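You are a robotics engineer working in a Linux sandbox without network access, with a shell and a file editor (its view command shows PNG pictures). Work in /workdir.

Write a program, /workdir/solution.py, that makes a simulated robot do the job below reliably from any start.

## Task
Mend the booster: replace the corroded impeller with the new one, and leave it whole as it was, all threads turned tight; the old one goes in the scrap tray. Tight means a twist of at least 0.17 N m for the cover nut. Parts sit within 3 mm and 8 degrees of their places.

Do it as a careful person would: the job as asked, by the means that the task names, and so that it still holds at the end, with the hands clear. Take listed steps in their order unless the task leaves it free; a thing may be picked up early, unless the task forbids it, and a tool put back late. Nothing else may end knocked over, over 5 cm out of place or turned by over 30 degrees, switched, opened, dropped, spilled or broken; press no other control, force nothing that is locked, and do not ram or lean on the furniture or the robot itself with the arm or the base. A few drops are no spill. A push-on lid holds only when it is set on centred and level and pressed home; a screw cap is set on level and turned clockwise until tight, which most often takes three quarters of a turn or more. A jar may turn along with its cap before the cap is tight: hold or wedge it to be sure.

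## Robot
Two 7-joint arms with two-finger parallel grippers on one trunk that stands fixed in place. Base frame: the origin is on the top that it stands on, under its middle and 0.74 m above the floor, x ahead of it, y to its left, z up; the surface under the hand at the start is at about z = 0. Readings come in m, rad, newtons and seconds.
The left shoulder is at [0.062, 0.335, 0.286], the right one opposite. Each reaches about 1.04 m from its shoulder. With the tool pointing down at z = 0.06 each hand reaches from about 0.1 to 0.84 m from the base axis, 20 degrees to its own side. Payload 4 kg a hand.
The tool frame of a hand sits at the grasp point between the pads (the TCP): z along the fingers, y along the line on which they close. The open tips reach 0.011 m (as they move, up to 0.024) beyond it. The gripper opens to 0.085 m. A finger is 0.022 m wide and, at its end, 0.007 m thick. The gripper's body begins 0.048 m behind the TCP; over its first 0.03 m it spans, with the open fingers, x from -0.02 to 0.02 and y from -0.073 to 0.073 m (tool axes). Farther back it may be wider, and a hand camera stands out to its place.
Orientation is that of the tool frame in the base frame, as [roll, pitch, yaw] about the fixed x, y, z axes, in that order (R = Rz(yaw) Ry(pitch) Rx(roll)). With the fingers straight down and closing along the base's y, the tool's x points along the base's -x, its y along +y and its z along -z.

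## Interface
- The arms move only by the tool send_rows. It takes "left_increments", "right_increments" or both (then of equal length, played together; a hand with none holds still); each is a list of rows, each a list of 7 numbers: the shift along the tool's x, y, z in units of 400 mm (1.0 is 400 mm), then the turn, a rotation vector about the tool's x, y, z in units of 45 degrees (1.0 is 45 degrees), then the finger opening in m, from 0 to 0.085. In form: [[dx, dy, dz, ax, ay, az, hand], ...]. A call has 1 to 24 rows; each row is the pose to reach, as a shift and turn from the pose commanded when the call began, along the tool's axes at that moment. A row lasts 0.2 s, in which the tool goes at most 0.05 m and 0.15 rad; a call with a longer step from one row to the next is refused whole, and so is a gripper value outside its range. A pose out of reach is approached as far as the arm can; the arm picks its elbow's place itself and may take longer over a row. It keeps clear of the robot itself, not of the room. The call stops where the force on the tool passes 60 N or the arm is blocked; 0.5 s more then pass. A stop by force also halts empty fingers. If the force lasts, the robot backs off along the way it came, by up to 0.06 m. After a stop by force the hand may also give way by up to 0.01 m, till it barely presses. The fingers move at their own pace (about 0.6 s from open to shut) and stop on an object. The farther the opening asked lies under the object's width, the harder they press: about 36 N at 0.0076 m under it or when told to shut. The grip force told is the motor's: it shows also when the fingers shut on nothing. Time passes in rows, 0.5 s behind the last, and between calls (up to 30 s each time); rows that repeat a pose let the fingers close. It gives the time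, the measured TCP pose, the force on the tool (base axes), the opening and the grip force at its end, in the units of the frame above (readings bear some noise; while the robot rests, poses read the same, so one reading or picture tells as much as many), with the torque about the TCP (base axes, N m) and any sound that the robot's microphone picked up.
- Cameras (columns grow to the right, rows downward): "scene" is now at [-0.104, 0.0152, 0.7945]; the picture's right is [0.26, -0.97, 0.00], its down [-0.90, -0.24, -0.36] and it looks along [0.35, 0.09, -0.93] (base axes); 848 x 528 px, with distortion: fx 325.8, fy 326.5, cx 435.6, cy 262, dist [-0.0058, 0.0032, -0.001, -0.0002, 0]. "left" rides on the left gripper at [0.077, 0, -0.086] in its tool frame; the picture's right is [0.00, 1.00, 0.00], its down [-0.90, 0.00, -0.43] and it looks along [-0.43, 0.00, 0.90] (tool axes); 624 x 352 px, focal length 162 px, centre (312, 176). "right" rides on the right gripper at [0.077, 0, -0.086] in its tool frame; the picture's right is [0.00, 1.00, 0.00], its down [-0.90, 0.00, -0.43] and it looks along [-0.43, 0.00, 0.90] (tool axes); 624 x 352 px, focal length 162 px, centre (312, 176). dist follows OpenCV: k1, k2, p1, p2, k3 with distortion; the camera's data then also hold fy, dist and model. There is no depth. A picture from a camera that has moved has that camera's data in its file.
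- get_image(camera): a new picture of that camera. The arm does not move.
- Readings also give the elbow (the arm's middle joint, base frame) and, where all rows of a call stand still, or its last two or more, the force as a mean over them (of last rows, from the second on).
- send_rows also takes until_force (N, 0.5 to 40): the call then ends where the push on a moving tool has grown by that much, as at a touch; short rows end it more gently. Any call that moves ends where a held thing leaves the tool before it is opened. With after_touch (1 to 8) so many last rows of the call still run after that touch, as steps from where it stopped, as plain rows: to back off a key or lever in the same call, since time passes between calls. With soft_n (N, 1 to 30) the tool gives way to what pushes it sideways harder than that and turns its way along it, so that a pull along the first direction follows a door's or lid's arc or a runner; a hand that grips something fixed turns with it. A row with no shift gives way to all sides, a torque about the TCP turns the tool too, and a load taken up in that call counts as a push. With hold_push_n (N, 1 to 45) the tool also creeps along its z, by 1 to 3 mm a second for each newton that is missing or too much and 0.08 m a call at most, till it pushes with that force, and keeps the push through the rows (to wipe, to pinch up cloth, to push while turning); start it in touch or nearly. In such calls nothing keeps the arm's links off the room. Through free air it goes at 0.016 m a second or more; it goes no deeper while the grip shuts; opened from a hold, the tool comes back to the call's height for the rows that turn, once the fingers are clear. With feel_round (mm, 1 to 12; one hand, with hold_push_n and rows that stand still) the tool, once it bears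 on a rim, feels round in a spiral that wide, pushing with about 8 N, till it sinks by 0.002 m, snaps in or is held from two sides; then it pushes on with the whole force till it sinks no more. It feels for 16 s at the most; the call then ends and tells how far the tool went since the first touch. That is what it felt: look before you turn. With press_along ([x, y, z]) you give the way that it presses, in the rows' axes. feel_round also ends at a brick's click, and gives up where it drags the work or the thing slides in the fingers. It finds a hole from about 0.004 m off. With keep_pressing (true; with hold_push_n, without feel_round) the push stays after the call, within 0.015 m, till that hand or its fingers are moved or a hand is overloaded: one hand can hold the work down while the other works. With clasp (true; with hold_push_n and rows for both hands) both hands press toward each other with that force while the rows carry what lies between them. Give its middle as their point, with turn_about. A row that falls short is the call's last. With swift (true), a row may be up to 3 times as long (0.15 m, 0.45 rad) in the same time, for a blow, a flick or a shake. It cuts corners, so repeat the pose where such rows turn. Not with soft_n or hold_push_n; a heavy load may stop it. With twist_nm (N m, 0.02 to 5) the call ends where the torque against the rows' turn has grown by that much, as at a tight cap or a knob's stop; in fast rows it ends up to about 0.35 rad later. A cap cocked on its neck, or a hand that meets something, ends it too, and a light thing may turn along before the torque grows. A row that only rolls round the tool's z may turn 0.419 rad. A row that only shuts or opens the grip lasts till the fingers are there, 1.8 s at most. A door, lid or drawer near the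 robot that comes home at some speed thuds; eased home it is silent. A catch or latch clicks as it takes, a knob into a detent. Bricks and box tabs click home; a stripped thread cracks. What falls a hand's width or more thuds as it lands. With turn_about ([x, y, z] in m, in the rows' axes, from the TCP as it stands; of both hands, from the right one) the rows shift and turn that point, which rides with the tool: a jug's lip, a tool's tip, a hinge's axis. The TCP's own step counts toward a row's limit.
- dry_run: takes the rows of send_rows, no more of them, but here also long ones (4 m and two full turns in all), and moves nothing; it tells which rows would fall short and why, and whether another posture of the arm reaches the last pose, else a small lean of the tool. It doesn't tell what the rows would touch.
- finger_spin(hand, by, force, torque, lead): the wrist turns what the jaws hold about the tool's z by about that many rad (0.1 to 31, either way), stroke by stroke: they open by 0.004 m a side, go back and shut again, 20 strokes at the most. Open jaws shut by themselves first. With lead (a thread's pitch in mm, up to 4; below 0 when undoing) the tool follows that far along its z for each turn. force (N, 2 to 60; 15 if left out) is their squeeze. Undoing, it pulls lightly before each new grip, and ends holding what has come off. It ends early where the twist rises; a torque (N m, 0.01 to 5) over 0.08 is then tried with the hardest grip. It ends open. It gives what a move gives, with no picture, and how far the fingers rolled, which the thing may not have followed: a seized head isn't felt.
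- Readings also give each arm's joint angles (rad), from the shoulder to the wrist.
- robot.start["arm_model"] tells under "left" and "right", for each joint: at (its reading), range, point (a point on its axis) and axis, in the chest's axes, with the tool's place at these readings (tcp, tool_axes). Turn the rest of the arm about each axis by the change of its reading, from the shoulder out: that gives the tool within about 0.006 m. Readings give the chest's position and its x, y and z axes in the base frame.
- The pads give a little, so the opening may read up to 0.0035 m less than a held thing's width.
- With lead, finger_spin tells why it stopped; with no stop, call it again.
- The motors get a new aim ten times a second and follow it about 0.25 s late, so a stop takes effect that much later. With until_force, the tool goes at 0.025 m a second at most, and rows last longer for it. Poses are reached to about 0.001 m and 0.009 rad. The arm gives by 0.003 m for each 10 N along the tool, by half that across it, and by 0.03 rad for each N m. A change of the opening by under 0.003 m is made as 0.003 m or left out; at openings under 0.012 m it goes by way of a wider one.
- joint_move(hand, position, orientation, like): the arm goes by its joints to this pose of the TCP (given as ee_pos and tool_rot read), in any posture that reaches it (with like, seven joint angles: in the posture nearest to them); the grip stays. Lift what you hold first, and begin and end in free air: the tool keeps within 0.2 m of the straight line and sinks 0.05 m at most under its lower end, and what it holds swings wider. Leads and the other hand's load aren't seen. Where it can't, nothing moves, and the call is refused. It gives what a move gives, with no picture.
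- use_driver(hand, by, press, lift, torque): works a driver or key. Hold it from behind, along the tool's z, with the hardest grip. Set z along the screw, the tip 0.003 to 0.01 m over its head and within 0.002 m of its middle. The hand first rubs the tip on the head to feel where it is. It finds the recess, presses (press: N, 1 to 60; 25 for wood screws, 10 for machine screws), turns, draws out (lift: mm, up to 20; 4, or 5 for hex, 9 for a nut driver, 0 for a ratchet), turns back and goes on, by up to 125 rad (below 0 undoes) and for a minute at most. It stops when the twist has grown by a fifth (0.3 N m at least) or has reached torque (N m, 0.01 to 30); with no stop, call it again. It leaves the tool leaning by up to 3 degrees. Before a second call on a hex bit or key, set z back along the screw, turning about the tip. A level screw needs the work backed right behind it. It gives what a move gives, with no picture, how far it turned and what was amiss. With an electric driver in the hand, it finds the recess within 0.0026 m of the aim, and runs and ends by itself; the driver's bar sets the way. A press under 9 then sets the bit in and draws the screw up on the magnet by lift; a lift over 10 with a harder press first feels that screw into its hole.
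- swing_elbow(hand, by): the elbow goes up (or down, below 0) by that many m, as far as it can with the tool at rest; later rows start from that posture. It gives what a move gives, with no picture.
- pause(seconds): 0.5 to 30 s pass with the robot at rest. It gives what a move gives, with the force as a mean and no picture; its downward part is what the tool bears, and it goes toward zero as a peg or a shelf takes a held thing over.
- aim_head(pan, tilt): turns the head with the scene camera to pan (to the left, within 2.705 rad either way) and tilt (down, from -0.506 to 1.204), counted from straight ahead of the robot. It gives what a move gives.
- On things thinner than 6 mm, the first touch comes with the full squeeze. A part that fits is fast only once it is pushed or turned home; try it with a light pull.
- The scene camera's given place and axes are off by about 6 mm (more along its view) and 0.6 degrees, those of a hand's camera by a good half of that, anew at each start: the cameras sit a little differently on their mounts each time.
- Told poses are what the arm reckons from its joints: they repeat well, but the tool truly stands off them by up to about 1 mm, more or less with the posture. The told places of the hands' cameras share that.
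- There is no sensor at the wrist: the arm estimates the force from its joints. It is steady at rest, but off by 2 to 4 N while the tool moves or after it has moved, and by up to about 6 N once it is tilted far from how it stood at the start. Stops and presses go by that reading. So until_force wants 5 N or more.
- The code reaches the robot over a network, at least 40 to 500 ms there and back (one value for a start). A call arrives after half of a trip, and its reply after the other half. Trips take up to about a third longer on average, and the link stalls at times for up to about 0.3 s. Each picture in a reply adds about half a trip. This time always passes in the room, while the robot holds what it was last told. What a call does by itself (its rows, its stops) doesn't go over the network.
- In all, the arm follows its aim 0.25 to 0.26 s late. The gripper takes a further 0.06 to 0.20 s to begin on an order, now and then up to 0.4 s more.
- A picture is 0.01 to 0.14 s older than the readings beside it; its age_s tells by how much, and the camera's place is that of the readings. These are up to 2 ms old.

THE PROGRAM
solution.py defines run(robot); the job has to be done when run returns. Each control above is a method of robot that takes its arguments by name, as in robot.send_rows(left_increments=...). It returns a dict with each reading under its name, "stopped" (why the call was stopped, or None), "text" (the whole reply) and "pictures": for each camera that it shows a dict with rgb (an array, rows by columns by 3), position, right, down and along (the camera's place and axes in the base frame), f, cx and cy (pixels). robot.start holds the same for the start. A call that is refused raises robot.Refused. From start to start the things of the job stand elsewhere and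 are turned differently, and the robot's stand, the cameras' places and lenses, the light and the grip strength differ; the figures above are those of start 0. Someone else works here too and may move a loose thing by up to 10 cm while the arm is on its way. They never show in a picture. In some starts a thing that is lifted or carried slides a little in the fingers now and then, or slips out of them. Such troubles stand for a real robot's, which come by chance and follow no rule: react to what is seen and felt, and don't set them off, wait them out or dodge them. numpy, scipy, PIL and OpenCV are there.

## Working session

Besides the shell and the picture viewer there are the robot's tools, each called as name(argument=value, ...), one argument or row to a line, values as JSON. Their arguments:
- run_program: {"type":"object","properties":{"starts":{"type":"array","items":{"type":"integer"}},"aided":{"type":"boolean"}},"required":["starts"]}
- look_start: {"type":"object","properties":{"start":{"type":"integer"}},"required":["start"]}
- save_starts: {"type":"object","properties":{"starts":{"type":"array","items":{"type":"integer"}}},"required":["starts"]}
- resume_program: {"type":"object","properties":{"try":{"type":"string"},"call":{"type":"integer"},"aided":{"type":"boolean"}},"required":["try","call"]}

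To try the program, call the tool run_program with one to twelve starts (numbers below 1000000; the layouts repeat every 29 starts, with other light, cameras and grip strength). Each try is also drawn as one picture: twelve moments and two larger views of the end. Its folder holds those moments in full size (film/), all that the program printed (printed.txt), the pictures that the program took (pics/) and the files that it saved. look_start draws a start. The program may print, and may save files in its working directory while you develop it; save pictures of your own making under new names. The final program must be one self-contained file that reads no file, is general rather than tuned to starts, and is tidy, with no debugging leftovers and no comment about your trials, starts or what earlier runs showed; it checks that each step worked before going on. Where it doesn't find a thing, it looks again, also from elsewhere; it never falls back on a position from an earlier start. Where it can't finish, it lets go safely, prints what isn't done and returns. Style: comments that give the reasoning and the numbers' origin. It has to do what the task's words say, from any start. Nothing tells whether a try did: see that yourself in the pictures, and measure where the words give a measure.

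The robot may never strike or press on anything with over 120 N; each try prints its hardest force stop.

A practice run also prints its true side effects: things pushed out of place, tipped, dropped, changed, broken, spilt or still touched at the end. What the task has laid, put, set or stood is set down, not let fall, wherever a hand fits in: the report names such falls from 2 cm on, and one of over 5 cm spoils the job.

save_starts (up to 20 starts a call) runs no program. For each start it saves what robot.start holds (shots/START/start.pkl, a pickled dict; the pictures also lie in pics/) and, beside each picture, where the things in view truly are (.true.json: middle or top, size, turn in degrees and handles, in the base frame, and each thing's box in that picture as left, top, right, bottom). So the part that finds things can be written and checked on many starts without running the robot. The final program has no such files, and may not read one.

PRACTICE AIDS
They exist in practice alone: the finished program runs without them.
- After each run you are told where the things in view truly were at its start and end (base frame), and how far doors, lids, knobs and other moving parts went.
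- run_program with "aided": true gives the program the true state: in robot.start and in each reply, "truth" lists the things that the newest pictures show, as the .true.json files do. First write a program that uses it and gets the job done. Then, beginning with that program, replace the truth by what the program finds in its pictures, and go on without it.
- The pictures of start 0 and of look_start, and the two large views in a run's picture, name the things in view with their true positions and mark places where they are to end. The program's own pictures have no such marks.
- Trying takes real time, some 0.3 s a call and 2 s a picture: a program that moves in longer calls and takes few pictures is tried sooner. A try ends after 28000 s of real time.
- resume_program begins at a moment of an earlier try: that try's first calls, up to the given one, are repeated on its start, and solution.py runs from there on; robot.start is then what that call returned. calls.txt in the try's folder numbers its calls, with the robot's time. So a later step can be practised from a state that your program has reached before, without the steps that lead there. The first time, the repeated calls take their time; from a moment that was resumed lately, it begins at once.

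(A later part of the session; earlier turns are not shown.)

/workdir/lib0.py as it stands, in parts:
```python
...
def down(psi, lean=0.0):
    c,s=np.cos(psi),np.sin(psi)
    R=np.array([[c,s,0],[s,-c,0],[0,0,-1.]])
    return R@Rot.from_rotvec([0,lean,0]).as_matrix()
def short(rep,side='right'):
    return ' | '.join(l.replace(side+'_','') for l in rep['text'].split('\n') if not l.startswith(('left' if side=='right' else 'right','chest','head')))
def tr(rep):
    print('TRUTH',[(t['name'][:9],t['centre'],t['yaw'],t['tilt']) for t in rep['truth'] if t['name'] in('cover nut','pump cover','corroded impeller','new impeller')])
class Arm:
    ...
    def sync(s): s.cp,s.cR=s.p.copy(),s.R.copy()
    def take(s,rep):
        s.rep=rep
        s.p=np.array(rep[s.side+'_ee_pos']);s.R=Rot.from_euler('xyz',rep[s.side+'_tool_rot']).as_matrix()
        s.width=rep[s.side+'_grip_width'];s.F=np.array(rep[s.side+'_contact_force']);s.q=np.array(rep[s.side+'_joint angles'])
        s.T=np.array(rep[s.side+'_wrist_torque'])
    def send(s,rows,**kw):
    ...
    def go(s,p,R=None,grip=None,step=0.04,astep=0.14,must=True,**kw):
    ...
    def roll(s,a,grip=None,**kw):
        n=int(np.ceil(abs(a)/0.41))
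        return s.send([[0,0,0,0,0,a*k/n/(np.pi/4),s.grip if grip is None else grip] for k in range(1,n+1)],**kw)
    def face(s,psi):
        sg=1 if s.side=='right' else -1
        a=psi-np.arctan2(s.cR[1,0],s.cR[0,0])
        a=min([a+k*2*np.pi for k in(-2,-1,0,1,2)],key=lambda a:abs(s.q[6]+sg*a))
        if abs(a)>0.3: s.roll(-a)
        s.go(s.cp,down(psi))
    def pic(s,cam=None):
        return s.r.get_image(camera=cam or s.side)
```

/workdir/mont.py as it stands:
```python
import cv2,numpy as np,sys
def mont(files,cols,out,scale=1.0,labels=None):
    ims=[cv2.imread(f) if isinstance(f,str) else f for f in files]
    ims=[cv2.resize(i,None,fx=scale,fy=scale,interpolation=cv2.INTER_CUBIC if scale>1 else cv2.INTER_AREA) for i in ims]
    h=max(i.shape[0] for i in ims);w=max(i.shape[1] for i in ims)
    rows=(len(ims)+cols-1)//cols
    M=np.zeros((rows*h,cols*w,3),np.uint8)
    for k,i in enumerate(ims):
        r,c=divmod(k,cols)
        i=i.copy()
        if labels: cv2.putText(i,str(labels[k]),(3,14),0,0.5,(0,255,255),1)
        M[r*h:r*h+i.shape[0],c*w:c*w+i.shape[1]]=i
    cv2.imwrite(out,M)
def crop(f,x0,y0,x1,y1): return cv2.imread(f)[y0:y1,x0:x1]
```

```bash
cd /workdir; d=$(ls -d runs/009*); cut -c1-230 $d/printed.txt | sed 's/r \[[^]]*\] psi/psi/' | grep -v TRUTH | head -16;  grep TRUTH $d/printed.txt | grep -o "('corr.*"; ls $d/pics/*.png | xargs -n1 basename | tr '\n' ' '
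```

```text
go r [ 0.25 -0.03  0.2 ] d [0.1 0.6 0. ] psi 0.00 F [ 1.4 -1.  -1.1] T [ 0.04 -0.02  0.  ] w 0.0348 0.0 q [ 1.42  0.26  0.52  1.97 -0.16  0.96 -0.82] t 352.3  
go r [ 0.25  -0.03   0.177] d [ 0.  -0.4  0. ] psi 0.00 F [-1.4 -1.1  0.4] T [ 0.11 -0.46  0.07] w 0.0348 0.1 q [ 1.4   0.3   0.5   2.01 -0.18  0.89 -0.79] t 353.1  
go r [ 0.25  -0.03   0.177] d [0.2 0.  0.2] psi 0.00 F [-1.3  0.2  0.7] T [-0.05 -0.42  0.08] w 0.0213 33.9 q [ 1.4   0.3   0.5   2.01 -0.18  0.89 -0.79] t 354.4  
go r [ 0.25 -0.03  0.18] d [ 0.3 -0.3 -0.3] psi 0.00 F [ 0.6  1.2 -2.2] T [-0.21 -0.08  0.03] w 0.0213 33.3 q [ 1.4   0.29  0.5   2.   -0.18  0.89 -0.8 ] t 355.6  
go r [ 0.25  -0.03   0.185] d [0.6 0.1 0.1] psi 0.00 F [-0.3  0.2 -0.7] T [-0.15 -0.1  -0.03] w 0.0213 33.7 q [ 1.4   0.28  0.5   1.99 -0.17  0.91 -0.8 ] t 356.7  
go r [ 0.25 -0.03  0.19] d [ 0.4  0.1 -0.5] psi 0.00 F [-1.5 -0.4 -1.7] T [-0.02 -0.34 -0.15] w 0.0213 34.1 q [ 1.4   0.27  0.5   1.99 -0.17  0.92 -0.81] t 357.7  
go r [ 0.25 -0.03  0.2 ] d [ 0.  -0.1  0. ] psi 0.00 F [-0.3 -0.3 -2.4] T [-0.17 -0.21 -0.07] w 0.0213 34.4 q [ 1.41  0.26  0.5   1.97 -0.15  0.96 -0.83] t 359.2  
go r [ 0.25 -0.03  0.24] d [0.3 0.9 0.9] psi 0.00 F [-0.1 -1.  -2.6] T [-0.01 -0.32 -0.04] w 0.0213 33.2 q [ 1.42  0.2   0.51  1.89 -0.11  1.09 -0.87] t 360.2  
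go r [0.26 0.17 0.24] d [-0.3  0.7 -0.9] psi 1.57 F [-0.7 -1.9 -1.3] T [ 0.1  -0.35  0.04] w 0.0213 34.1 q [ 1.26  0.6   0.13  1.25 -0.08  1.3   0.44] t 363.5  
go r [0.26 0.17 0.06] d [-0.9 -0.4 -1. ] psi 1.57 F [ 0.3  0.6 -0.4] T [-0.23 -0.27  0.07] w 0.0213 34.2 q [ 1.25  0.8   0.11  1.49 -0.11  0.85  0.47] t 365.4  
go r [0.26 0.17 0.02] d [-0.7 -0.3 20.1] psi 1.57 F [ 0.  -1.5  0.4] T [ 0.01 -0.17  0.14] w 0.0213 33.6 q [ 1.25  0.84  0.1   1.5  -0.11  0.81  0.47] t 367.3 stopped in row 7 (right hand): the force on th
go r [0.2593 0.1697 0.0401] d [0. 0. 0.] psi 1.57 F [ 0.  -1.6  0.4] T [ 0.   -0.15  0.14] w 0.0355 0.1 q [ 1.25  0.84  0.1   1.5  -0.11  0.81  0.47] t 368.4  
go r [0.26 0.17 0.08] d [-0.1 -0.3 -0. ] psi 1.57 F [ 0.3 -0.8  0.4] T [ 0.08 -0.09 -0.13] w 0.0355 0.1 q [ 1.25  0.77  0.1   1.48 -0.09  0.9   0.46] t 369.5  
go r [0.26 0.17 0.25] d [0.7 0.3 0.6] psi 1.57 F [-0.5 -0.9  0.8] T [ 0.06 -0.23 -0.04] w 0.0355 0.0 q [ 1.26  0.59  0.13  1.23 -0.07  1.33  0.44] t 371.5  
go r [ 0.25 -0.03  0.25] d [ 0.4 -0.4  1. ] psi 1.57 F [ 0.3  0.9 -0.5] T [-0.17  0.04 -0.01] w 0.0852 0.0 q [ 1.1   0.18  0.12  1.86 -0.02  1.11  0.6 ] t 373.5  
go r [ 0.25 -0.03  0.19] d [0.5 0.  0.6] psi 1.57 F [-0.6 -0.9 -0.3] T [ 0.   -0.17 -0.04] w 0.0852 0.1 q [ 1.13  0.26  0.16  1.97 -0.05  0.92  0.63] t 374.6  
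('corroded ', [0.25, -0.03, 0.153], -90.0, 0)]
('corroded ', [0.25, -0.03, 0.175], -90.0, 0)]
('corroded ', [0.26, 0.169, 0.016], 0.0, 0)]
173_right.png 176_right.png 178_right.png 183_right.png 186_right.png 191_right.png 193_right.png 199_right.png 202_right.png 205_right.png 208_right.png 211_right.png 218_left.png 221_left.png 225_left.png 227_left.png 231_right.png 233_right.png 235_right.png 237_scene.png 
```

```bash
cd /workdir; python3 -c "
from mont import *
d='runs/009_start3/pics/%03d_right.png'
mont([crop(d%k,252,125,372,245) for k in (178,183,191,199,202,205,208)]+[crop(d%211,252,40,372,160)],4,'v/m0.png',3.2)
d2='runs/009_start3/pics/%03d_left.png'
mont([crop(d2%k,162,20,462,260) for k in (218,221,225,227)]+[crop(d%k,162,20,462,260) for k in (231,233)],3,'v/m1.png',1.6)
"
```

```text
(no output)
```

View /workdir/v/m0.png

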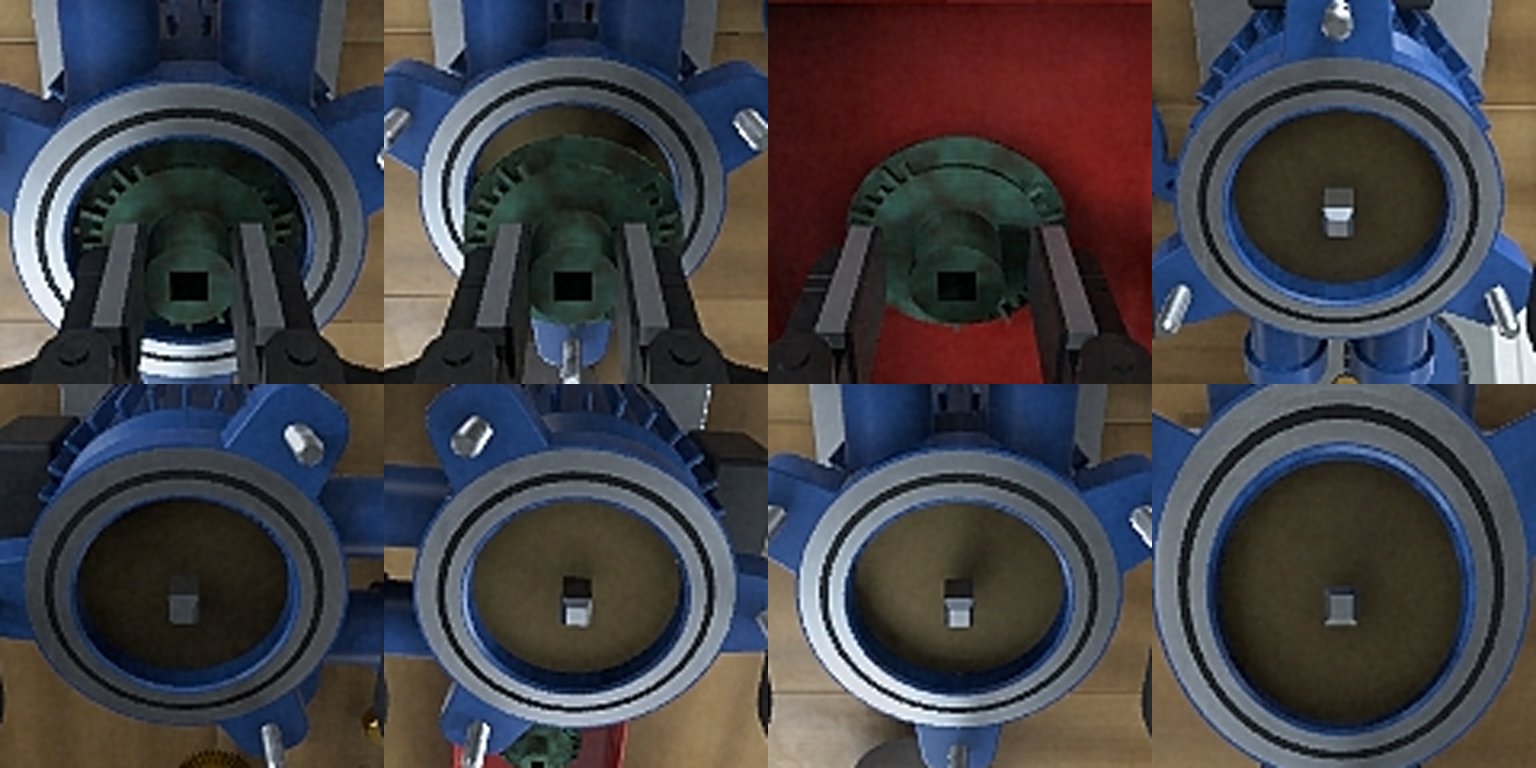

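View /workdir/v/m1.png

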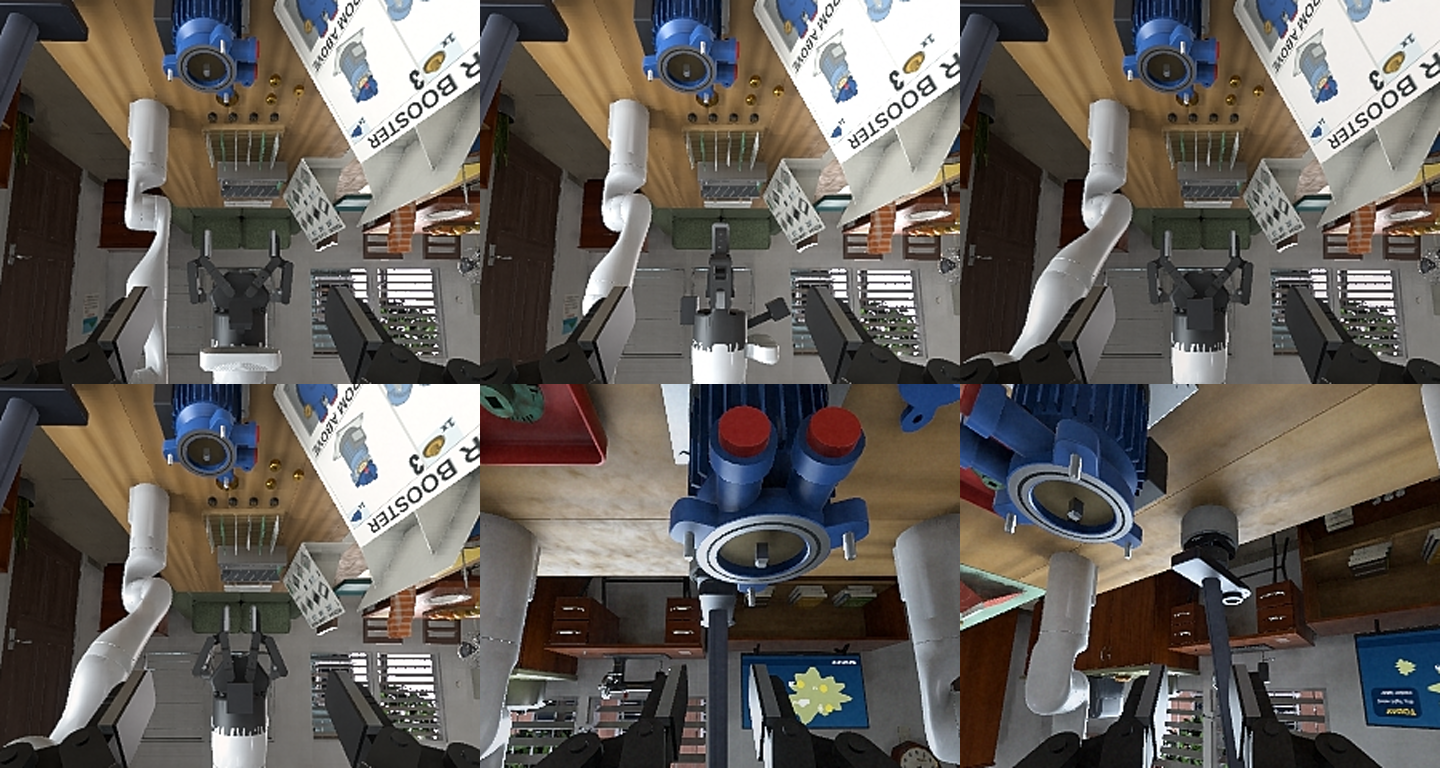

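```bash
cd /workdir; cat > main.py <<'E'
def find(rep,name): return [t for t in rep['truth'] if t['name']==name]
def run(robot):
    R=Arm(robot,'right');L=Arm(robot,'left')
    c=np.array([0.25,-0.03])
    for dx,dy,a in [(0,0,0),(1,0,0),(0,1.2,0),(2,0,0),(0,2,0),(0,0,6),(0,0,12),(1,1,5),(3,0,0)]:
        R.go([c[0],c[1],R.cp[2]],down(0),grip=0.035)
        R.go([c[0],c[1],0.177]);R.go([c[0],c[1],0.177],grip=0.0)
        R.go([c[0],c[1],0.196],step=0.01)
        R.go([c[0]+dx/1e3,c[1]+dy/1e3,0.196],down(np.radians(a)))
        R.go([c[0]+dx/1e3,c[1]+dy/1e3,0.172],step=0.002,until_force=8)
        t=find(R.pic(),'corroded impeller')[0]
        print('RES imp',dx,dy,a,'z',R.p[2],R.F,t['centre'],t['yaw'],t['tilt'])
        if R.p[2]>0.179:
            R.go(R.cp+[0,0,0.004]);R.go([c[0],c[1],R.cp[2]],down(0));R.go([c[0],c[1],0.172],step=0.002,until_force=8)
        R.go(R.cp,grip=0.035)
    R.go([c[0],c[1],0.25]);R.go([0.29,-0.175,0.25],grip=0.05);R.go([0.29,-0.175,0.043]);R.go(R.cp,grip=0)
    R.go([0.29,-0.175,0.24]);R.go([c[0],c[1],0.24])
    for dx,dy,a in [(0,0,0),(1,0,0),(0,1.2,0),(2,0,0),(0,2,0),(0,0,1.5),(0,0,3),(3,0,0)]:
        R.go([c[0],c[1],0.214],step=0.01)
        R.go([c[0]+dx/1e3,c[1]+dy/1e3,0.214],down(np.radians(a)))
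        R.go([c[0]+dx/1e3,c[1]+dy/1e3,0.188],step=0.002,until_force=8)
        t=find(R.pic(),'pump cover')[0]
        print('RES cover',dx,dy,a,'z',R.p[2],R.F,t['centre'],t['yaw'],t['tilt'])
        if R.p[2]>0.195:
            R.go(R.cp+[0,0,0.004]);R.go([c[0],c[1],R.cp[2]],down(0));R.go([c[0],c[1],0.188],step=0.002,until_force=8)
        R.go(R.cp,grip=0.05);R.go([c[0],c[1],0.193],down(0))
        if dx<3: R.go(R.cp,grip=0)
    R.go([c[0],c[1],0.25]);tr(R.pic())
    R.go([0.378,-0.27,0.25],grip=0.045);R.go([0.378,-0.27,0.031]);R.go(R.cp,grip=0);R.go([0.378,-0.27,0.23]);R.go([0.277,-0.0768,0.23]);tr(R.pic())
    R.face(np.pi);R.go([0.277,-0.0768,0.202]);tr(R.pic())
E
cat lib0.py main.py > solution.py
```

```text
(no output)
```

resume_program(
  try="008_start3",
  call=138,
  aided=true,
)

```text
start 3: the program ran to its end; ended at 564 s after 169 calls; force stops 0; side effects: booster nut0 is still touched; picture: runs/010_start3/film.png
truly, at the start (base frame, m): new impeller middle [0.269, -0.274, 0.012], turned -157.0 degrees; pump cover middle [0.239, -0.03, 0.166], turned -90.0 degrees; cover nut middle [0.277, -0.077, 0.167], turned -90.0 degrees; cover nut middle [0.277, 0.017, 0.167], turned -90.0 degrees; cover nut middle [0.196, -0.03, 0.167], turned -90.0 degrees; booster scrap top [0.26, 0.17, 0.004], turned -90.0 degrees; leaflet middle [0.489, 0.126, 0.133], turned -101.0 degrees; thumb nut middle [0.396, -0.342, 0.008], turned -90.0 degrees; thumb nut middle [0.339, -0.342, 0.008], turned -90.0 degrees; scrap tray middle [0.26, 0.17, 0.014], turned -90.0 degrees; thumb nut middle [0.282, -0.342, 0.008], turned -90.0 degrees; thumb nut middle [0.225, -0.342, 0.008], turned -90.0 degrees; white slat middle [0.415, -0.485,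 0.033], turned -90.0 degrees; green slat middle [0.373, -0.485, 0.033], turned -90.0 degrees; white slat middle [0.331, -0.485, 0.033], turned -90.0 degrees; white slat middle [0.289, -0.485, 0.033], turned -90.0 degrees
truly, at the end (base frame, m): new impeller middle [0.269, -0.274, 0.012], turned -157.0 degrees; pump cover middle [0.24, -0.03, 0.166], turned -90.0 degrees; cover nut middle [0.278, -0.076, 0.181], turned 46.0 degrees; cover nut middle [0.38, -0.211, 0.009], turned -134.0 degrees; cover nut middle [0.44, -0.241, 0.009], turned -134.0 degrees; corroded impeller middle [0.25, -0.03, 0.153], turned -90.0 degrees; booster scrap top [0.26, 0.17, 0.004], turned -90.0 degrees; leaflet middle [0.489, 0.126, 0.133], turned -101.0 degrees; scrap tray middle [0.26, 0.17, 0.014], turned -90.0 degrees; thumb nut middle [0.282, -0.342, 0.008], turned -90.0 degrees; thumb nut middle [0.225, -0.342, 0.008], turned -90.0 degrees; thumb nut middle [0.339, -0.342, 0.008], turned -90.0 degrees; thumb nut middle [0.396, -0.342, 0.008], turned -90.0 degrees; white slat middle [0.289, -0.485, 0.033], turned -90.0 degrees; green slat middle [0.247, -0.485, 0.033], turned -90.0 degrees; white slat middle [0.331, -0.485, 0.033], turned -90.0 degrees
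 [ 1.27  0.17  0.33  1.87 -0.07  1.11 -0.92] t 546.9  
TRUTH [('new impel', [0.269, -0.274, 0.012], -157.0, 0), ('pump cove', [0.24, -0.03, 0.166], -90.0, 0), ('cover nut', [0.378, -0.27, 0.009], -133.0, 0), ('cover nut', [0.38, -0.211, 0.009], -134.0, 0), ('cover nut', [0.44, -0.241, 0.009], -134.0, 0), ('corroded ', [0.25, -0.03, 0.153], -90.0, 0)]
go r [ 0.378 -0.27   0.25 ] d [ 0.8 -0.5 -1.3] r [ 0.007 -0.003  0.002] psi -0.00 F [-0.5  0.6 -0.1] T [-0.32 -0.34 -0.01] w 0.0452 0.1 q [ 0.72  0.11  0.61  1.96 -0.08  1.09 -0.08] t 549.3  
go r [ 0.378 -0.27   0.031] d [ 0.7  0.7 -1.2] r [ 0.002 -0.005  0.002] psi -0.00 F [-0.7 -0.4  1.6] T [-0.04 -0.34  0.04] w 0.0452 0.0 q [ 0.44  0.59  0.35  2.26 -0.56  0.37  0.38] t 551.2  
go r [ 0.378 -0.27   0.031] d [ 0.7  0.8 -0.9] r [ 0.004 -0.003 -0.004] psi 0.00 F [-1.5  0.8  1.2] T [-0.2  -0.52 -0.01] w 0.0245 33.7 q [ 0.43  0.59  0.34  2.26 -0.56  0.37  0.38] t 553.1  
go r [ 0.378 -0.27   0.23 ] d [ 0.2  0.4 -1.5] r [ 0.006 -0.003 -0.005] psi 0.00 F [ 0.5  0.  -1.5] T [-0.14 -0.16 -0.02] w 0.0245 34.0 q [ 0.76  0.15  0.67  2.   -0.11  1.03 -0.04] t 554.8  
go r [ 0.277  -0.0768  0.23  ] d [ 1.1 -0.9  0. ] r [ 0.004 -0.005 -0.004] psi 0.00 F [-0.8  0.1 -1.2] T [-0.07 -0.23 -0.11] w 0.0245 33.9 q [ 1.17  0.15  0.37  1.97 -0.07  1.03 -0.76] t 557.4  
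TRUTH [('new impel', [0.269, -0.274, 0.012], -157.0, 0), ('pump cove', [0.24, -0.03, 0.166], -90.0, 0), ('cover nut', [0.278, -0.078, 0.209], -133.0, 1), ('cover nut', [0.38, -0.211, 0.009], -134.0, 0), ('cover nut', [0.44, -0.241, 0.009], -134.0, 0), ('corroded ', [0.25, -0.03, 0.153], -90.0, 0)]
go r [ 0.277  -0.0768  0.23  ] d [-0.4 -0.3 -0.6] r [-0.004  0.002 -0.002] psi -3.14 F [-0.2 -0.5 -1.3] T [-0.05 -0.17 -0.02] w 0.0245 33.9 q [-0.12  0.83 -1.74  1.94  0.83  1.44  1.31] t 561.5  
go r [ 0.277  -0.0768  0.23  ] d [-0.3 -0.3 -0.6] r [-0.006  0.003 -0.   ] psi -3.14 F [-0.1 -0.5 -1.3] T [-0.06 -0.16 -0.03] w 0.0245 33.8 q [-0.12  0.84 -1.74  1.94  0.83  1.44  1.31] t 562.3  
go r [ 0.277  -0.0768  0.202 ] d [-0.1 -0.1 -0.4] r [-0.006  0.003 -0.   ] psi -3.14 F [-0.5 -0.2 -0.2] T [-0.15 -0.28  0.15] w 0.0245 33.4 q [-0.1   0.86 -1.69  1.99  0.87  1.38  1.27] t 564.0  
TRUTH [('new impel', [0.269, -0.274, 0.012], -157.0, 0), ('pump cove', [0.24, -0.03, 0.166], -90.0, 0), ('cover nut', [0.278, -0.076, 0.181], 46.0, 0), ('cover nut', [0.38, -0.211, 0.009], -134.0, 0), ('cover nut', [0.44, -0.241, 0.009], -134.0, 0), ('corroded ', [0.25, -0.03, 0.153], -90.0, 0)]
```

```bash
cd /workdir; d=$(ls -d runs/010*); grep RES $d/printed.txt; tail -1 $d/calls.txt
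```

```text
RES imp 0 0 0 z 0.1772 [ 0.3 -0.9  1.1] [0.25, -0.03, 0.153] -90.0 0
RES imp 1 0 0 z 0.177 [ 0.3 -0.3  0.3] [0.25, -0.03, 0.153] -90.0 0
RES imp 0 1.2 0 z 0.1769 [-1.3 -2.  -0.1] [0.25, -0.03, 0.153] -90.0 0
RES imp 2 0 0 z 0.1891 [-2.7 -0.4 -1.8] [0.251, -0.03, 0.165] -90.0 0
RES imp 0 2 0 z 0.1771 [-0.7 -3.4  2.2] [0.25, -0.03, 0.153] -90.0 0
RES imp 0 0 6 z 0.189 [-0.3 -2.5 -0.7] [0.25, -0.03, 0.164] -85.0 0
RES imp 0 0 12 z 0.1895 [-0.8 -1.6 -0.3] [0.25, -0.03, 0.165] -78.0 0
RES imp 1 1 5 z 0.1891 [-0.3 -3.1  0.1] [0.25, -0.03, 0.164] -85.0 0
RES imp 3 0 0 z 0.1923 [ 0.2 -1.7 -0.5] [0.253, -0.029, 0.168] -90.0 0
RES cover 0 0 0 z 0.1933 [ 0.2 -0.2 -2.1] [0.239, -0.029, 0.166] -90.0 0
RES cover 1 0 0 z 0.1935 [-0.4 -1.4 -2.7] [0.24, -0.03, 0.166] -90.0 0
RES cover 0 1.2 0 z 0.1931 [-1.5 -1.1 -0.9] [0.239, -0.029, 0.166] -90.0 0
RES cover 2 0 0 z 0.1933 [-0.9  0.6 -3.1] [0.241, -0.03, 0.166] -90.0 0
RES cover 0 2 0 z 0.2091 [-0.9 -0.5 -3.2] [0.241, -0.028, 0.181] -90.0 0
RES cover 0 0 1.5 z 0.1931 [ 0.3  0.3 -2.3] [0.24, -0.03, 0.166] -89.0 0
RES cover 0 0 3 z 0.209 [ 0.  -0.4 -2. ] [0.24, -0.031, 0.182] -87.0 0
RES cover 3 0 0 z 0.2088 [ 0.6 -0.4 -2.1] [0.243, -0.03, 0.182] -89.0 0
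307 564.1 s get_image
```

```bash
cd /workdir; cat > main.py <<'E'
def nut(R):
    t=min([t for t in R.pic()['truth'] if t['name']=='cover nut'],key=lambda t:np.linalg.norm(np.array(t['centre'])-R.p))
    return t['centre'],t['yaw'],t['tilt']
def run(robot):
    R=Arm(robot,'right');L=Arm(robot,'left');R.grip=0.0
    c=np.array([0.2765,-0.0775]);U=np.pi/4
    for dx,dy in [(0,0),(1.3,0),(0,1.3),(2.5,0),(0,-2.5),(3.5,0)]:
        p=c+np.array([dx,dy])/1e3
        R.go([p[0],p[1],0.202],down(np.pi))
        R.go([p[0],p[1],0.190],step=0.002,until_force=6)
        print('RES touch',dx,dy,R.p,R.F,nut(R))
        R.go(R.cp-[0,0,0.0015]);print('RES press',R.p,R.F)
        R.roll(4.5);print('RES rolled',R.p,R.F,R.T,nut(R))
        q=R.cp.copy();R.go(q+[0,0,0.006],step=0.002);print('RES pull',R.p,R.F,nut(R))
        R.go(q+[0,0,0.003]);R.roll(-5.0);R.go(q+[0,0,0.008],step=0.002);print('RES free',R.p,R.F,nut(R));R.roll(0.5)
    R.go([c[0],c[1],0.202],down(np.pi))
    R.go([c[0],c[1],0.190],step=0.002,until_force=6)
    R.go(R.cp-[0,0,0.0015])
    for k in range(12):
        R.send([[0,0,0,0,0,0,0.015]])
        rep=R.roll(4.5,twist_nm=0.2);print('RES stroke',k,R.T,R.F,rep['stopped'],nut(R))
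        if rep['stopped']: break
        R.send([[0,0,0,0,0,0,0.036]]);R.roll(-4.5);R.go(R.cp-[0,0,0.0007])
    print(short(rep))
    for k in range(14):
        rep=R.roll(0.08);rep=robot.pause(seconds=0.5);R.take(rep);print('RES tight',k,'psi %.3f'%np.arctan2(R.R[1,0],R.R[0,0]),R.T,nut(R),[l for l in rep['text'].split('\n') if 'sound' in l or 'crack' in l or 'hear' in l])
E
cat lib0.py main.py > solution.py
```

```text
(no output)
```

resume_program(
  try="010_start3",
  call=307,
  aided=true,
)

```text
start 3: the program ran to its end; ended at 730 s after 138 calls; force stops 0; side effects: booster nut0 is still touched; picture: runs/011_start3/film.png
truly, at the start (base frame, m): new impeller middle [0.269, -0.274, 0.012], turned -157.0 degrees; pump cover middle [0.239, -0.03, 0.166], turned -90.0 degrees; cover nut middle [0.277, -0.077, 0.167], turned -90.0 degrees; cover nut middle [0.277, 0.017, 0.167], turned -90.0 degrees; cover nut middle [0.196, -0.03, 0.167], turned -90.0 degrees; booster scrap top [0.26, 0.17, 0.004], turned -90.0 degrees; leaflet middle [0.489, 0.126, 0.133], turned -101.0 degrees; thumb nut middle [0.396, -0.342, 0.008], turned -90.0 degrees; thumb nut middle [0.339, -0.342, 0.008], turned -90.0 degrees; scrap tray middle [0.26, 0.17, 0.014], turned -90.0 degrees; thumb nut middle [0.282, -0.342, 0.008], turned -90.0 degrees; thumb nut middle [0.225, -0.342, 0.008], turned -90.0 degrees; white slat middle [0.415, -0.485, 0.033], turned -90.0 degrees; green slat middle [0.373, -0.485, 0.033], turned -90.0 degrees; white slat middle [0.331, -0.485, 0.033], turned -90.0 degrees; white slat middle [0.289, -0.485, 0.033], turned -90.0 degrees
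truly, at the end (base frame, m): new impeller middle [0.269, -0.274, 0.012], turned -157.0 degrees; pump cover middle [0.24, -0.03, 0.166], turned -90.0 degrees; cover nut middle [0.277, -0.077, 0.171], turned 137.0 degrees; cover nut middle [0.38, -0.211, 0.009], turned -134.0 degrees; cover nut middle [0.44, -0.241, 0.009], turned -134.0 degrees; corroded impeller middle [0.25, -0.03, 0.153], turned -90.0 degrees; booster scrap top [0.26, 0.17, 0.004], turned -90.0 degrees; scrap tray middle [0.26, 0.17, 0.014], turned -90.0 degrees; leaflet middle [0.489, 0.126, 0.133], turned -101.0 degrees; thumb nut middle [0.282, -0.342, 0.008], turned -90.0 degrees; thumb nut middle [0.225, -0.342, 0.008], turned -90.0 degrees; thumb nut middle [0.339, -0.342, 0.008], turned -90.0 degrees; thumb nut middle [0.396, -0.342, 0.008], turned -90.0 degrees; white slat middle [0.289, -0.485, 0.033], turned -90.0 degrees; green slat middle [0.247, -0.485, 0.033], turned -90.0 degrees; white slat middle [0.331, -0.485, 0.033], turned -90.0 degrees
42  0.03] ([0.277, -0.077, 0.171], 177.0, 0) []
go r [ 0.2765 -0.077   0.1945] d [0.  0.1 0. ] r [-0.001 -0.     0.003] psi 1.76 F [ 0.1 -1.  -0.1] T [ 0.02 -0.35 -0.04] w 0.0245 29.2 q [ 0.28  0.28 -0.7   2.01  0.22  0.92  0.66] t 710.4  
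RES tight 5 psi 1.763 [ 0.02 -0.34 -0.08] ([0.277, -0.077, 0.171], 173.0, 0) []
go r [ 0.2765 -0.077   0.1945] d [0.  0.1 0. ] r [-0.001 -0.    -0.   ] psi 1.69 F [-0.4  0.5  0.6] T [-0.14 -0.35 -0.01] w 0.0245 29.3 q [ 0.3   0.27 -0.69  2.01  0.22  0.92  0.59] t 712.6  
RES tight 6 psi 1.686 [-0.13 -0.35 -0.04] ([0.277, -0.077, 0.171], 169.0, 0) []
go r [ 0.2765 -0.077   0.1945] d [0.  0.1 0. ] r [-0.     0.    -0.003] psi 1.61 F [-0.1 -0.4  0.3] T [-0.04 -0.23 -0.07] w 0.0245 28.7 q [ 0.31  0.27 -0.67  2.01  0.21  0.92  0.52] t 714.8  
RES tight 7 psi 1.609 [-0.04 -0.23 -0.09] ([0.277, -0.077, 0.171], 164.0, 0) []
go r [ 0.2765 -0.077   0.1945] d [0.  0.1 0. ] r [-0.     0.002 -0.001] psi 1.53 F [-0.4 -1.  -0.7] T [ 0.03 -0.41  0.08] w 0.0245 28.5 q [ 0.32  0.27 -0.65  2.02  0.2   0.92  0.45] t 717.0  
RES tight 8 psi 1.527 [ 0.03 -0.42  0.07] ([0.277, -0.077, 0.171], 160.0, 0) []
go r [ 0.2765 -0.077   0.1945] d [0.  0.1 0. ] r [-0.001  0.002  0.006] psi 1.44 F [-0.5  0.  -0.1] T [-0.02 -0.27  0.05] w 0.0245 28.6 q [ 0.34  0.26 -0.63  2.02  0.19  0.92  0.37] t 719.2  
RES tight 9 psi 1.442 [-0.02 -0.26  0.03] ([0.277, -0.077, 0.171], 155.0, 0) []
go r [ 0.2765 -0.077   0.1945] d [0.  0.1 0. ] r [-0.002  0.001  0.001] psi 1.36 F [ 0.1 -1.1  0.5] T [ 0.05 -0.39 -0.11] w 0.0245 29.1 q [ 0.35  0.26 -0.61  2.02  0.19  0.92  0.3 ] t 721.5  
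RES tight 10 psi 1.365 [ 0.05 -0.39 -0.12] ([0.277, -0.077, 0.171], 150.0, 0) []
go r [ 0.2765 -0.077   0.1945] d [0.  0.1 0. ] r [-0.002  0.002 -0.001] psi 1.29 F [-1.9  0.1  0.5] T [-0.07 -0.41  0.  ] w 0.0245 29.3 q [ 0.36  0.26 -0.6   2.02  0.18  0.92  0.23] t 723.7  
RES tight 11 psi 1.287 [-0.07 -0.43 -0.01] ([0.277, -0.077, 0.171], 146.0, 0) []
go r [ 0.2765 -0.077   0.1945] d [-0.1  0.1  0. ] r [-0.003  0.001 -0.005] psi 1.21 F [-0.7  1.   0.6] T [-0.14 -0.31 -0.03] w 0.0245 29.0 q [ 0.38  0.25 -0.58  2.02  0.18  0.91  0.16] t 726.0  
RES tight 12 psi 1.211 [-0.12 -0.32 -0.04] ([0.277, -0.077, 0.171], 142.0, 0) []
go r [ 0.2765 -0.077   0.1945] d [0. 0. 0.] r [ 0.     0.004 -0.   ] psi 1.13 F [-0.5  0.3  1. ] T [-0.11 -0.41 -0.03] w 0.0245 29.1 q [ 0.39  0.25 -0.56  2.02  0.16  0.91  0.09] t 728.2  
RES tight 13 psi 1.122 [-0.14 -0.42 -0.07] ([0.277, -0.077, 0.171], 137.0, 0) []
```

```bash
cd /workdir; d=$(ls -d runs/011*); grep -v "^go" $d/printed.txt | cut -c1-600; tail -1 $d/calls.txt
```

```text
RES touch 0 0 [ 0.2766 -0.0775  0.1942] [-0.5  0.2  0.9] ([0.277, -0.077, 0.173], 46.0, 0)
RES press [ 0.2767 -0.0775  0.1942] [-2.6  0.2  3.3]
RES rolled [ 0.2763 -0.0765  0.1929] [-4.3 -0.4 -0.4] [-0.07 -0.22 -0.14] ([0.277, -0.077, 0.172], 148.0, 0)
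RES pull [ 0.2764 -0.0765  0.193 ] [ -1.9   4.9 -17.4] ([0.277, -0.077, 0.172], 148.0, 0)
RES free [ 0.2778 -0.0769  0.2008] [ 0.2 -1.2 -1.9] ([0.278, -0.077, 0.179], 74.0, 3)
RES touch 1.3 0 [ 0.2776 -0.0772  0.1944] [-0.3  0.2  0.3] ([0.277, -0.077, 0.173], 45.0, 0)
RES press [ 0.2777 -0.0772  0.1944] [-2.8  0.   2.9]
RES rolled [ 0.2765 -0.0753  0.1932] [-5.2  3.8 -0.4] [ 0.09 -0.58  0.04] ([0.277, -0.077, 0.172], 148.0, 0)
RES pull [ 0.2765 -0.0752  0.1932] [ -2.2   5.1 -15.9] ([0.277, -0.077, 0.172], 148.0, 0)
RES free [ 0.2787 -0.0768  0.2009] [-0.1 -1.8 -0.5] ([0.278, -0.078, 0.179], 73.0, 1)
RES touch 0 1.3 [ 0.2781 -0.0769  0.1969] [-0.4 -1.3  0.5] ([0.277, -0.077, 0.175], 44.0, 0)
RES press [ 0.2778 -0.0767  0.1961] [ 0.9 -3.3  0.3]
RES rolled [ 0.2765 -0.0746  0.1945] [-2.9  1.1 -3.1] [ 0.27 -0.25 -0.1 ] ([0.277, -0.077, 0.172], 147.0, 0)
RES pull [ 0.2765 -0.0746  0.1946] [  0.9   2.7 -19. ] ([0.277, -0.077, 0.172], 147.0, 0)
RES free [ 0.2777 -0.0763  0.2029] [-1.4 -0.2 -0.8] ([0.277, -0.077, 0.18], 73.0, 0)
RES touch 2.5 0 [ 0.2782 -0.0775  0.196 ] [0.4 1.  0.8] ([0.277, -0.077, 0.173], 45.0, 0)
RES press [ 0.2782 -0.0774  0.196 ] [-0.5 -1.6  3.9]
RES rolled [ 0.2764 -0.075   0.1946] [-3.6  1.8  0.5] [ 0.19 -0.06  0.13] ([0.277, -0.077, 0.172], 148.0, 0)
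RES pull [ 0.2764 -0.075   0.1946] [ -0.4   3.8 -15.6] ([0.277, -0.077, 0.172], 148.0, 0)
RES free [ 0.2787 -0.0766  0.2025] [-0.6 -0.4 -1.7] ([0.278, -0.077, 0.18], 74.0, 3)
RES touch 0 -2.5 [ 0.2767 -0.0793  0.198 ] [-0.9 -0.4  0.8] ([0.275, -0.079, 0.175], 45.0, 3)
RES press [ 0.2768 -0.0793  0.198 ] [-0.9 -0.9  3.2]
RES rolled [ 0.2763 -0.0753  0.1955] [-0.3 10.5 -6.8] [ 0.26 -0.35 -0.11] ([0.277, -0.077, 0.173], 147.0, 0)
RES pull [ 0.2763 -0.0753  0.1957] [  5.4  11.  -21. ] ([0.277, -0.077, 0.173], 147.0, 0)
RES free [ 0.2766 -0.0789  0.2044] [ 0.  -0.7 -1. ] ([0.276, -0.08, 0.18], 74.0, 0)
RES touch 3.5 0 [ 0.2801 -0.0772  0.1991] [0.2 0.  0.8] ([0.28, -0.077, 0.175], 45.0, 0)
RES press [ 0.2801 -0.0772  0.1991] [ 0.  -0.6  3.2]
RES rolled [ 0.2765 -0.0746  0.1969] [-5.8  5.4 -1.5] [ 0.22 -0.08  0.  ] ([0.277, -0.077, 0.172], 148.0, 0)
RES pull [ 0.2765 -0.0746  0.1969] [ -2.7   7.2 -17. ] ([0.277, -0.077, 0.172], 148.0, 0)
RES free [ 0.2801 -0.0775  0.2053] [-0.8 -0.2 -0.9] ([0.279, -0.078, 0.181], 73.0, 0)
RES stroke 0 [ 0.05 -0.14  0.18] [-0.3  4.6 -1.9] None ([0.277, -0.077, 0.172], 147.0, 0)
RES stroke 1 [-0.04 -0.14 -0.05] [3.  1.2 0.2] None ([0.277, -0.077, 0.172], -112.0, 0)
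RES stroke 2 [ 0.11 -0.3  -0.11] [-0.4  0.   1.6] stopped in row 3 (right hand): the torque grew by the amount asked; the commanded pose is now the measured one ([0.277, -0.077, 0.172], -161.0, 0)
clock: 698.3 | ee_pos: [0.2765, -0.077, 0.1945] | tool_rot: [3.141, -0.002, 2.246] | contact_force: [-0.4, 0.0, 1.6] | wrist_torque: [0.11, -0.3, -0.11] | grip_width: 0.0245 | grasp_force: 29.3 | joint angles: [0.195, 0.305, -0.824, 2.011, 0.276, 0.937, 1.086] | elbow: [0.182, -0.314, 0.6881] | right joints allow a turn about the tool's z of: [4.538, -3.142] | stopped in row 3 (right hand): the torque grew by the amount asked; the commanded pose is now the measured one
RES tight 0 psi 2.166 [ 0.01 -0.16 -0.11] ([0.277, -0.077, 0.172], -165.0, 0) []
RES tight 1 psi 2.086 [ 0.1  -0.32 -0.09] ([0.277, -0.077, 0.172], -170.0, 0) []
RES tight 2 psi 2.005 [-0.35 -0.18 -0.11] ([0.277, -0.077, 0.172], -174.0, 0) []
RES tight 3 psi 1.923 [-0.2  -0.11  0.13] ([0.277, -0.077, 0.171], -178.0, 0) []
RES tight 4 psi 1.841 [-0.06 -0.42  0.03] ([0.277, -0.077, 0.171], 177.0, 0) []
RES tight 5 psi 1.763 [ 0.02 -0.34 -0.08] ([0.277, -0.077, 0.171], 173.0, 0) []
RES tight 6 psi 1.686 [-0.13 -0.35 -0.04] ([0.277, -0.077, 0.171], 169.0, 0) []
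RES tight 7 psi 1.609 [-0.04 -0.23 -0.09] ([0.277, -0.077, 0.171], 164.0, 0) []
RES tight 8 psi 1.527 [ 0.03 -0.42  0.07] ([0.277, -0.077, 0.171], 160.0, 0) []
RES tight 9 psi 1.442 [-0.02 -0.26  0.03] ([0.277, -0.077, 0.171], 155.0, 0) []
RES tight 10 psi 1.365 [ 0.05 -0.39 -0.12] ([0.277, -0.077, 0.171], 150.0, 0) []
RES tight 11 psi 1.287 [-0.07 -0.43 -0.01] ([0.277, -0.077, 0.171], 146.0, 0) []
RES tight 12 psi 1.211 [-0.12 -0.32 -0.04] ([0.277, -0.077, 0.171], 142.0, 0) []
RES tight 13 psi 1.122 [-0.14 -0.42 -0.07] ([0.277, -0.077, 0.171], 137.0, 0) []
445 729.5 s get_image
```

```bash
cd /workdir; cat > main.py <<'E'
def nut(R):
    t=min([t for t in R.pic()['truth'] if t['name']=='cover nut'],key=lambda t:np.linalg.norm(np.array(t['centre'])-R.p))
    return t['centre'],t['yaw'],t['tilt']
def run(robot):
    R=Arm(robot,'right');L=Arm(robot,'left');R.grip=0.0
    R.send([[0,0,0,0,0,0,0.036]]);R.face(np.pi);R.go([0.277,-0.077,0.192])
    for k in range(4):
        R.send([[0,0,0,0,0,0,0.015]])
        rep=R.roll(4.5,twist_nm=0.4);print('RES stroke',k,R.T,R.F,rep['stopped'],nut(R))
        R.send([[0,0,0,0,0,0,0.036]]);R.face(np.pi);R.go(R.cp-[0,0,0.0007])
    for k in range(4):
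        rep=robot.finger_spin(hand='right',by=12,lead=1.0,torque=0.25);R.take(rep);print('RES',short(rep),nut(R))
        if rep['stopped']: break
    R.sync();R.send([[0,0,0,0,0,0,0.04]]);R.face(1.5)
    R.send([[0,0,0,0,0,0,0.0]]);print('RES grip',R.T,nut(R))
    for k in range(24):
        rep=R.roll(0.025 if k<14 else 0.08);print('RES tight',k,'psi %.3f %.3f'%(np.arctan2(R.cR[1,0],R.cR[0,0]),np.arctan2(R.R[1,0],R.R[0,0])),R.T,R.width,nut(R),[l for l in rep['text'].split('\n') if 'sound' in l or 'crack' in l or 'hear' in l])
E
cat lib0.py main.py > solution.py
```

```text
(no output)
```

resume_program(
  try="011_start3",
  call=445,
  aided=true,
)

```text
start 3: the program ran to its end; ended at 956 s after 91 calls; force stops 0; side effects: booster cover is still touched; booster nut0 is still touched; picture: runs/012_start3/film.png
truly, at the start (base frame, m): new impeller middle [0.269, -0.274, 0.012], turned -157.0 degrees; pump cover middle [0.239, -0.03, 0.166], turned -90.0 degrees; cover nut middle [0.277, -0.077, 0.167], turned -90.0 degrees; cover nut middle [0.277, 0.017, 0.167], turned -90.0 degrees; cover nut middle [0.196, -0.03, 0.167], turned -90.0 degrees; booster scrap top [0.26, 0.17, 0.004], turned -90.0 degrees; leaflet middle [0.489, 0.126, 0.133], turned -101.0 degrees; thumb nut middle [0.396, -0.342, 0.008], turned -90.0 degrees; thumb nut middle [0.339, -0.342, 0.008], turned -90.0 degrees; scrap tray middle [0.26, 0.17, 0.014], turned -90.0 degrees; thumb nut middle [0.282, -0.342, 0.008], turned -90.0 degrees; thumb nut middle [0.225, -0.342, 0.008], turned -90.0 degrees; white slat middle [0.415, -0.485, 0.033], turned -90.0 degrees; green slat middle [0.373, -0.485, 0.033], turned -90.0 degrees; white slat middle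 [0.331, -0.485, 0.033], turned -90.0 degrees; white slat middle [0.289, -0.485, 0.033], turned -90.0 degrees
truly, at the end (base frame, m): new impeller middle [0.269, -0.274, 0.012], turned -157.0 degrees; pump cover middle [0.24, -0.03, 0.166], turned -90.0 degrees; cover nut middle [0.277, -0.077, 0.167], turned 13.0 degrees; cover nut middle [0.38, -0.211, 0.009], turned -134.0 degrees; cover nut middle [0.44, -0.241, 0.009], turned -134.0 degrees; booster scrap top [0.26, 0.17, 0.004], turned -90.0 degrees; scrap tray middle [0.26, 0.17, 0.014], turned -90.0 degrees; leaflet middle [0.489, 0.126, 0.133], turned -101.0 degrees; thumb nut middle [0.282, -0.342, 0.008], turned -90.0 degrees; thumb nut middle [0.225, -0.342, 0.008], turned -90.0 degrees; thumb nut middle [0.339, -0.342, 0.008], turned -90.0 degrees; thumb nut middle [0.396, -0.342, 0.008], turned -90.0 degrees; white slat middle [0.289, -0.485, 0.033], turned -90.0 degrees; green slat middle [0.247, -0.485, 0.033], turned -90.0 degrees; white slat middle [0.331, -0.485, 0.033], turned -90.0 degrees; white slat middle [0.205, -0.485, 0.033], turned -90.0 degrees
 1.01 F [ 1.3 -0.1  0.2] T [-0.23 -0.32  0.57] w 0.0245 34.0 q [ 0.1   0.39 -0.98  2.03  0.4   0.93 -0.28] t 946.7  
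RES tight 15 psi 0.990 1.007 [-0.23 -0.32  0.57] 0.0245 ([0.277, -0.077, 0.167], 17.0, 0) []
go r [ 0.2765 -0.0765  0.1823] d [0.4 0.2 0. ] r [ 0.002  0.003 -0.011] psi 0.92 F [3.5 1.2 0.5] T [-0.1  -0.06  0.4 ] w 0.0248 33.6 q [ 0.12  0.37 -0.95  2.03  0.38  0.92 -0.35] t 947.7  
RES tight 16 psi 0.910 0.921 [-0.1  -0.06  0.4 ] 0.0248 ([0.277, -0.077, 0.167], 17.0, 0) []
go r [ 0.2765 -0.0765  0.1823] d [0.4 0.2 0. ] r [ 0.002  0.004 -0.008] psi 0.84 F [ 1.1 -1.   0.2] T [ 0.18 -0.36  0.03] w 0.0248 34.8 q [ 0.13  0.36 -0.93  2.03  0.37  0.92 -0.42] t 948.8  
RES tight 17 psi 0.830 0.838 [ 0.18 -0.36  0.03] 0.0248 ([0.277, -0.077, 0.167], 16.0, 0) []
go r [ 0.2765 -0.0765  0.1823] d [ 0.5  0.2 -0.2] r [ 0.002  0.004 -0.007] psi 0.76 F [0.4 0.6 0.1] T [-0.24 -0.26  0.25] w 0.0248 33.8 q [ 0.15  0.36 -0.9   2.03  0.35  0.91 -0.48] t 949.8  
RES tight 18 psi 0.750 0.757 [-0.24 -0.26  0.25] 0.0248 ([0.277, -0.077, 0.167], 16.0, 0) []
go r [ 0.2765 -0.0765  0.1823] d [ 0.1 -0.2 -0.2] r [ 0.002  0.003 -0.009] psi 0.68 F [ 1.5 -1.5  0.9] T [ 0.05 -0.43  0.19] w 0.0248 34.0 q [ 0.17  0.35 -0.88  2.04  0.34  0.91 -0.55] t 950.9  
RES tight 19 psi 0.670 0.679 [ 0.05 -0.43  0.19] 0.0248 ([0.277, -0.077, 0.167], 16.0, 0) []
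go r [ 0.2765 -0.0765  0.1823] d [ 0.  -0.2 -0.2] r [-0.001  0.    -0.007] psi 0.60 F [ 0.  -2.5  2.4] T [-0.15 -0.09  0.06] w 0.0245 34.1 q [ 0.18  0.34 -0.86  2.03  0.33  0.91 -0.62] t 952.1  
RES tight 20 psi 0.590 0.597 [-0.15 -0.09  0.06] 0.0245 ([0.277, -0.077, 0.167], 16.0, 0) []
go r [ 0.2765 -0.0765  0.1823] d [ 0.5  0.2 -0.1] r [-0.002 -0.002 -0.015] psi 0.52 F [ 0.  -2.6  1.6] T [-0.13 -0.34  0.25] w 0.024 33.6 q [ 0.2   0.34 -0.83  2.03  0.32  0.91 -0.68] t 953.2  
RES tight 21 psi 0.510 0.525 [-0.13 -0.34  0.25] 0.024 ([0.277, -0.077, 0.167], 16.0, 0) []
go r [ 0.2765 -0.0765  0.1823] d [ 0.3  0.  -0.2] r [-0.002  0.    -0.017] psi 0.45 F [-1.  -1.3  5.5] T [-0.15 -0.26  0.39] w 0.0245 34.0 q [ 0.22  0.33 -0.81  2.03  0.3   0.9  -0.74] t 954.3  
RES tight 22 psi 0.430 0.447 [-0.15 -0.26  0.39] 0.0245 ([0.277, -0.077, 0.167], 15.0, 0) []
go r [ 0.2765 -0.0765  0.1823] d [ 0.3  0.  -0.2] r [-0.001 -0.001 -0.013] psi 0.36 F [ 0.8 -1.7  2.1] T [ 0.01 -0.15  0.14] w 0.0248 33.4 q [ 0.23  0.32 -0.79  2.03  0.29  0.9  -0.82] t 955.4  
RES tight 23 psi 0.350 0.363 [ 0.01 -0.15  0.14] 0.0248 ([0.277, -0.077, 0.167], 13.0, 0) []
```

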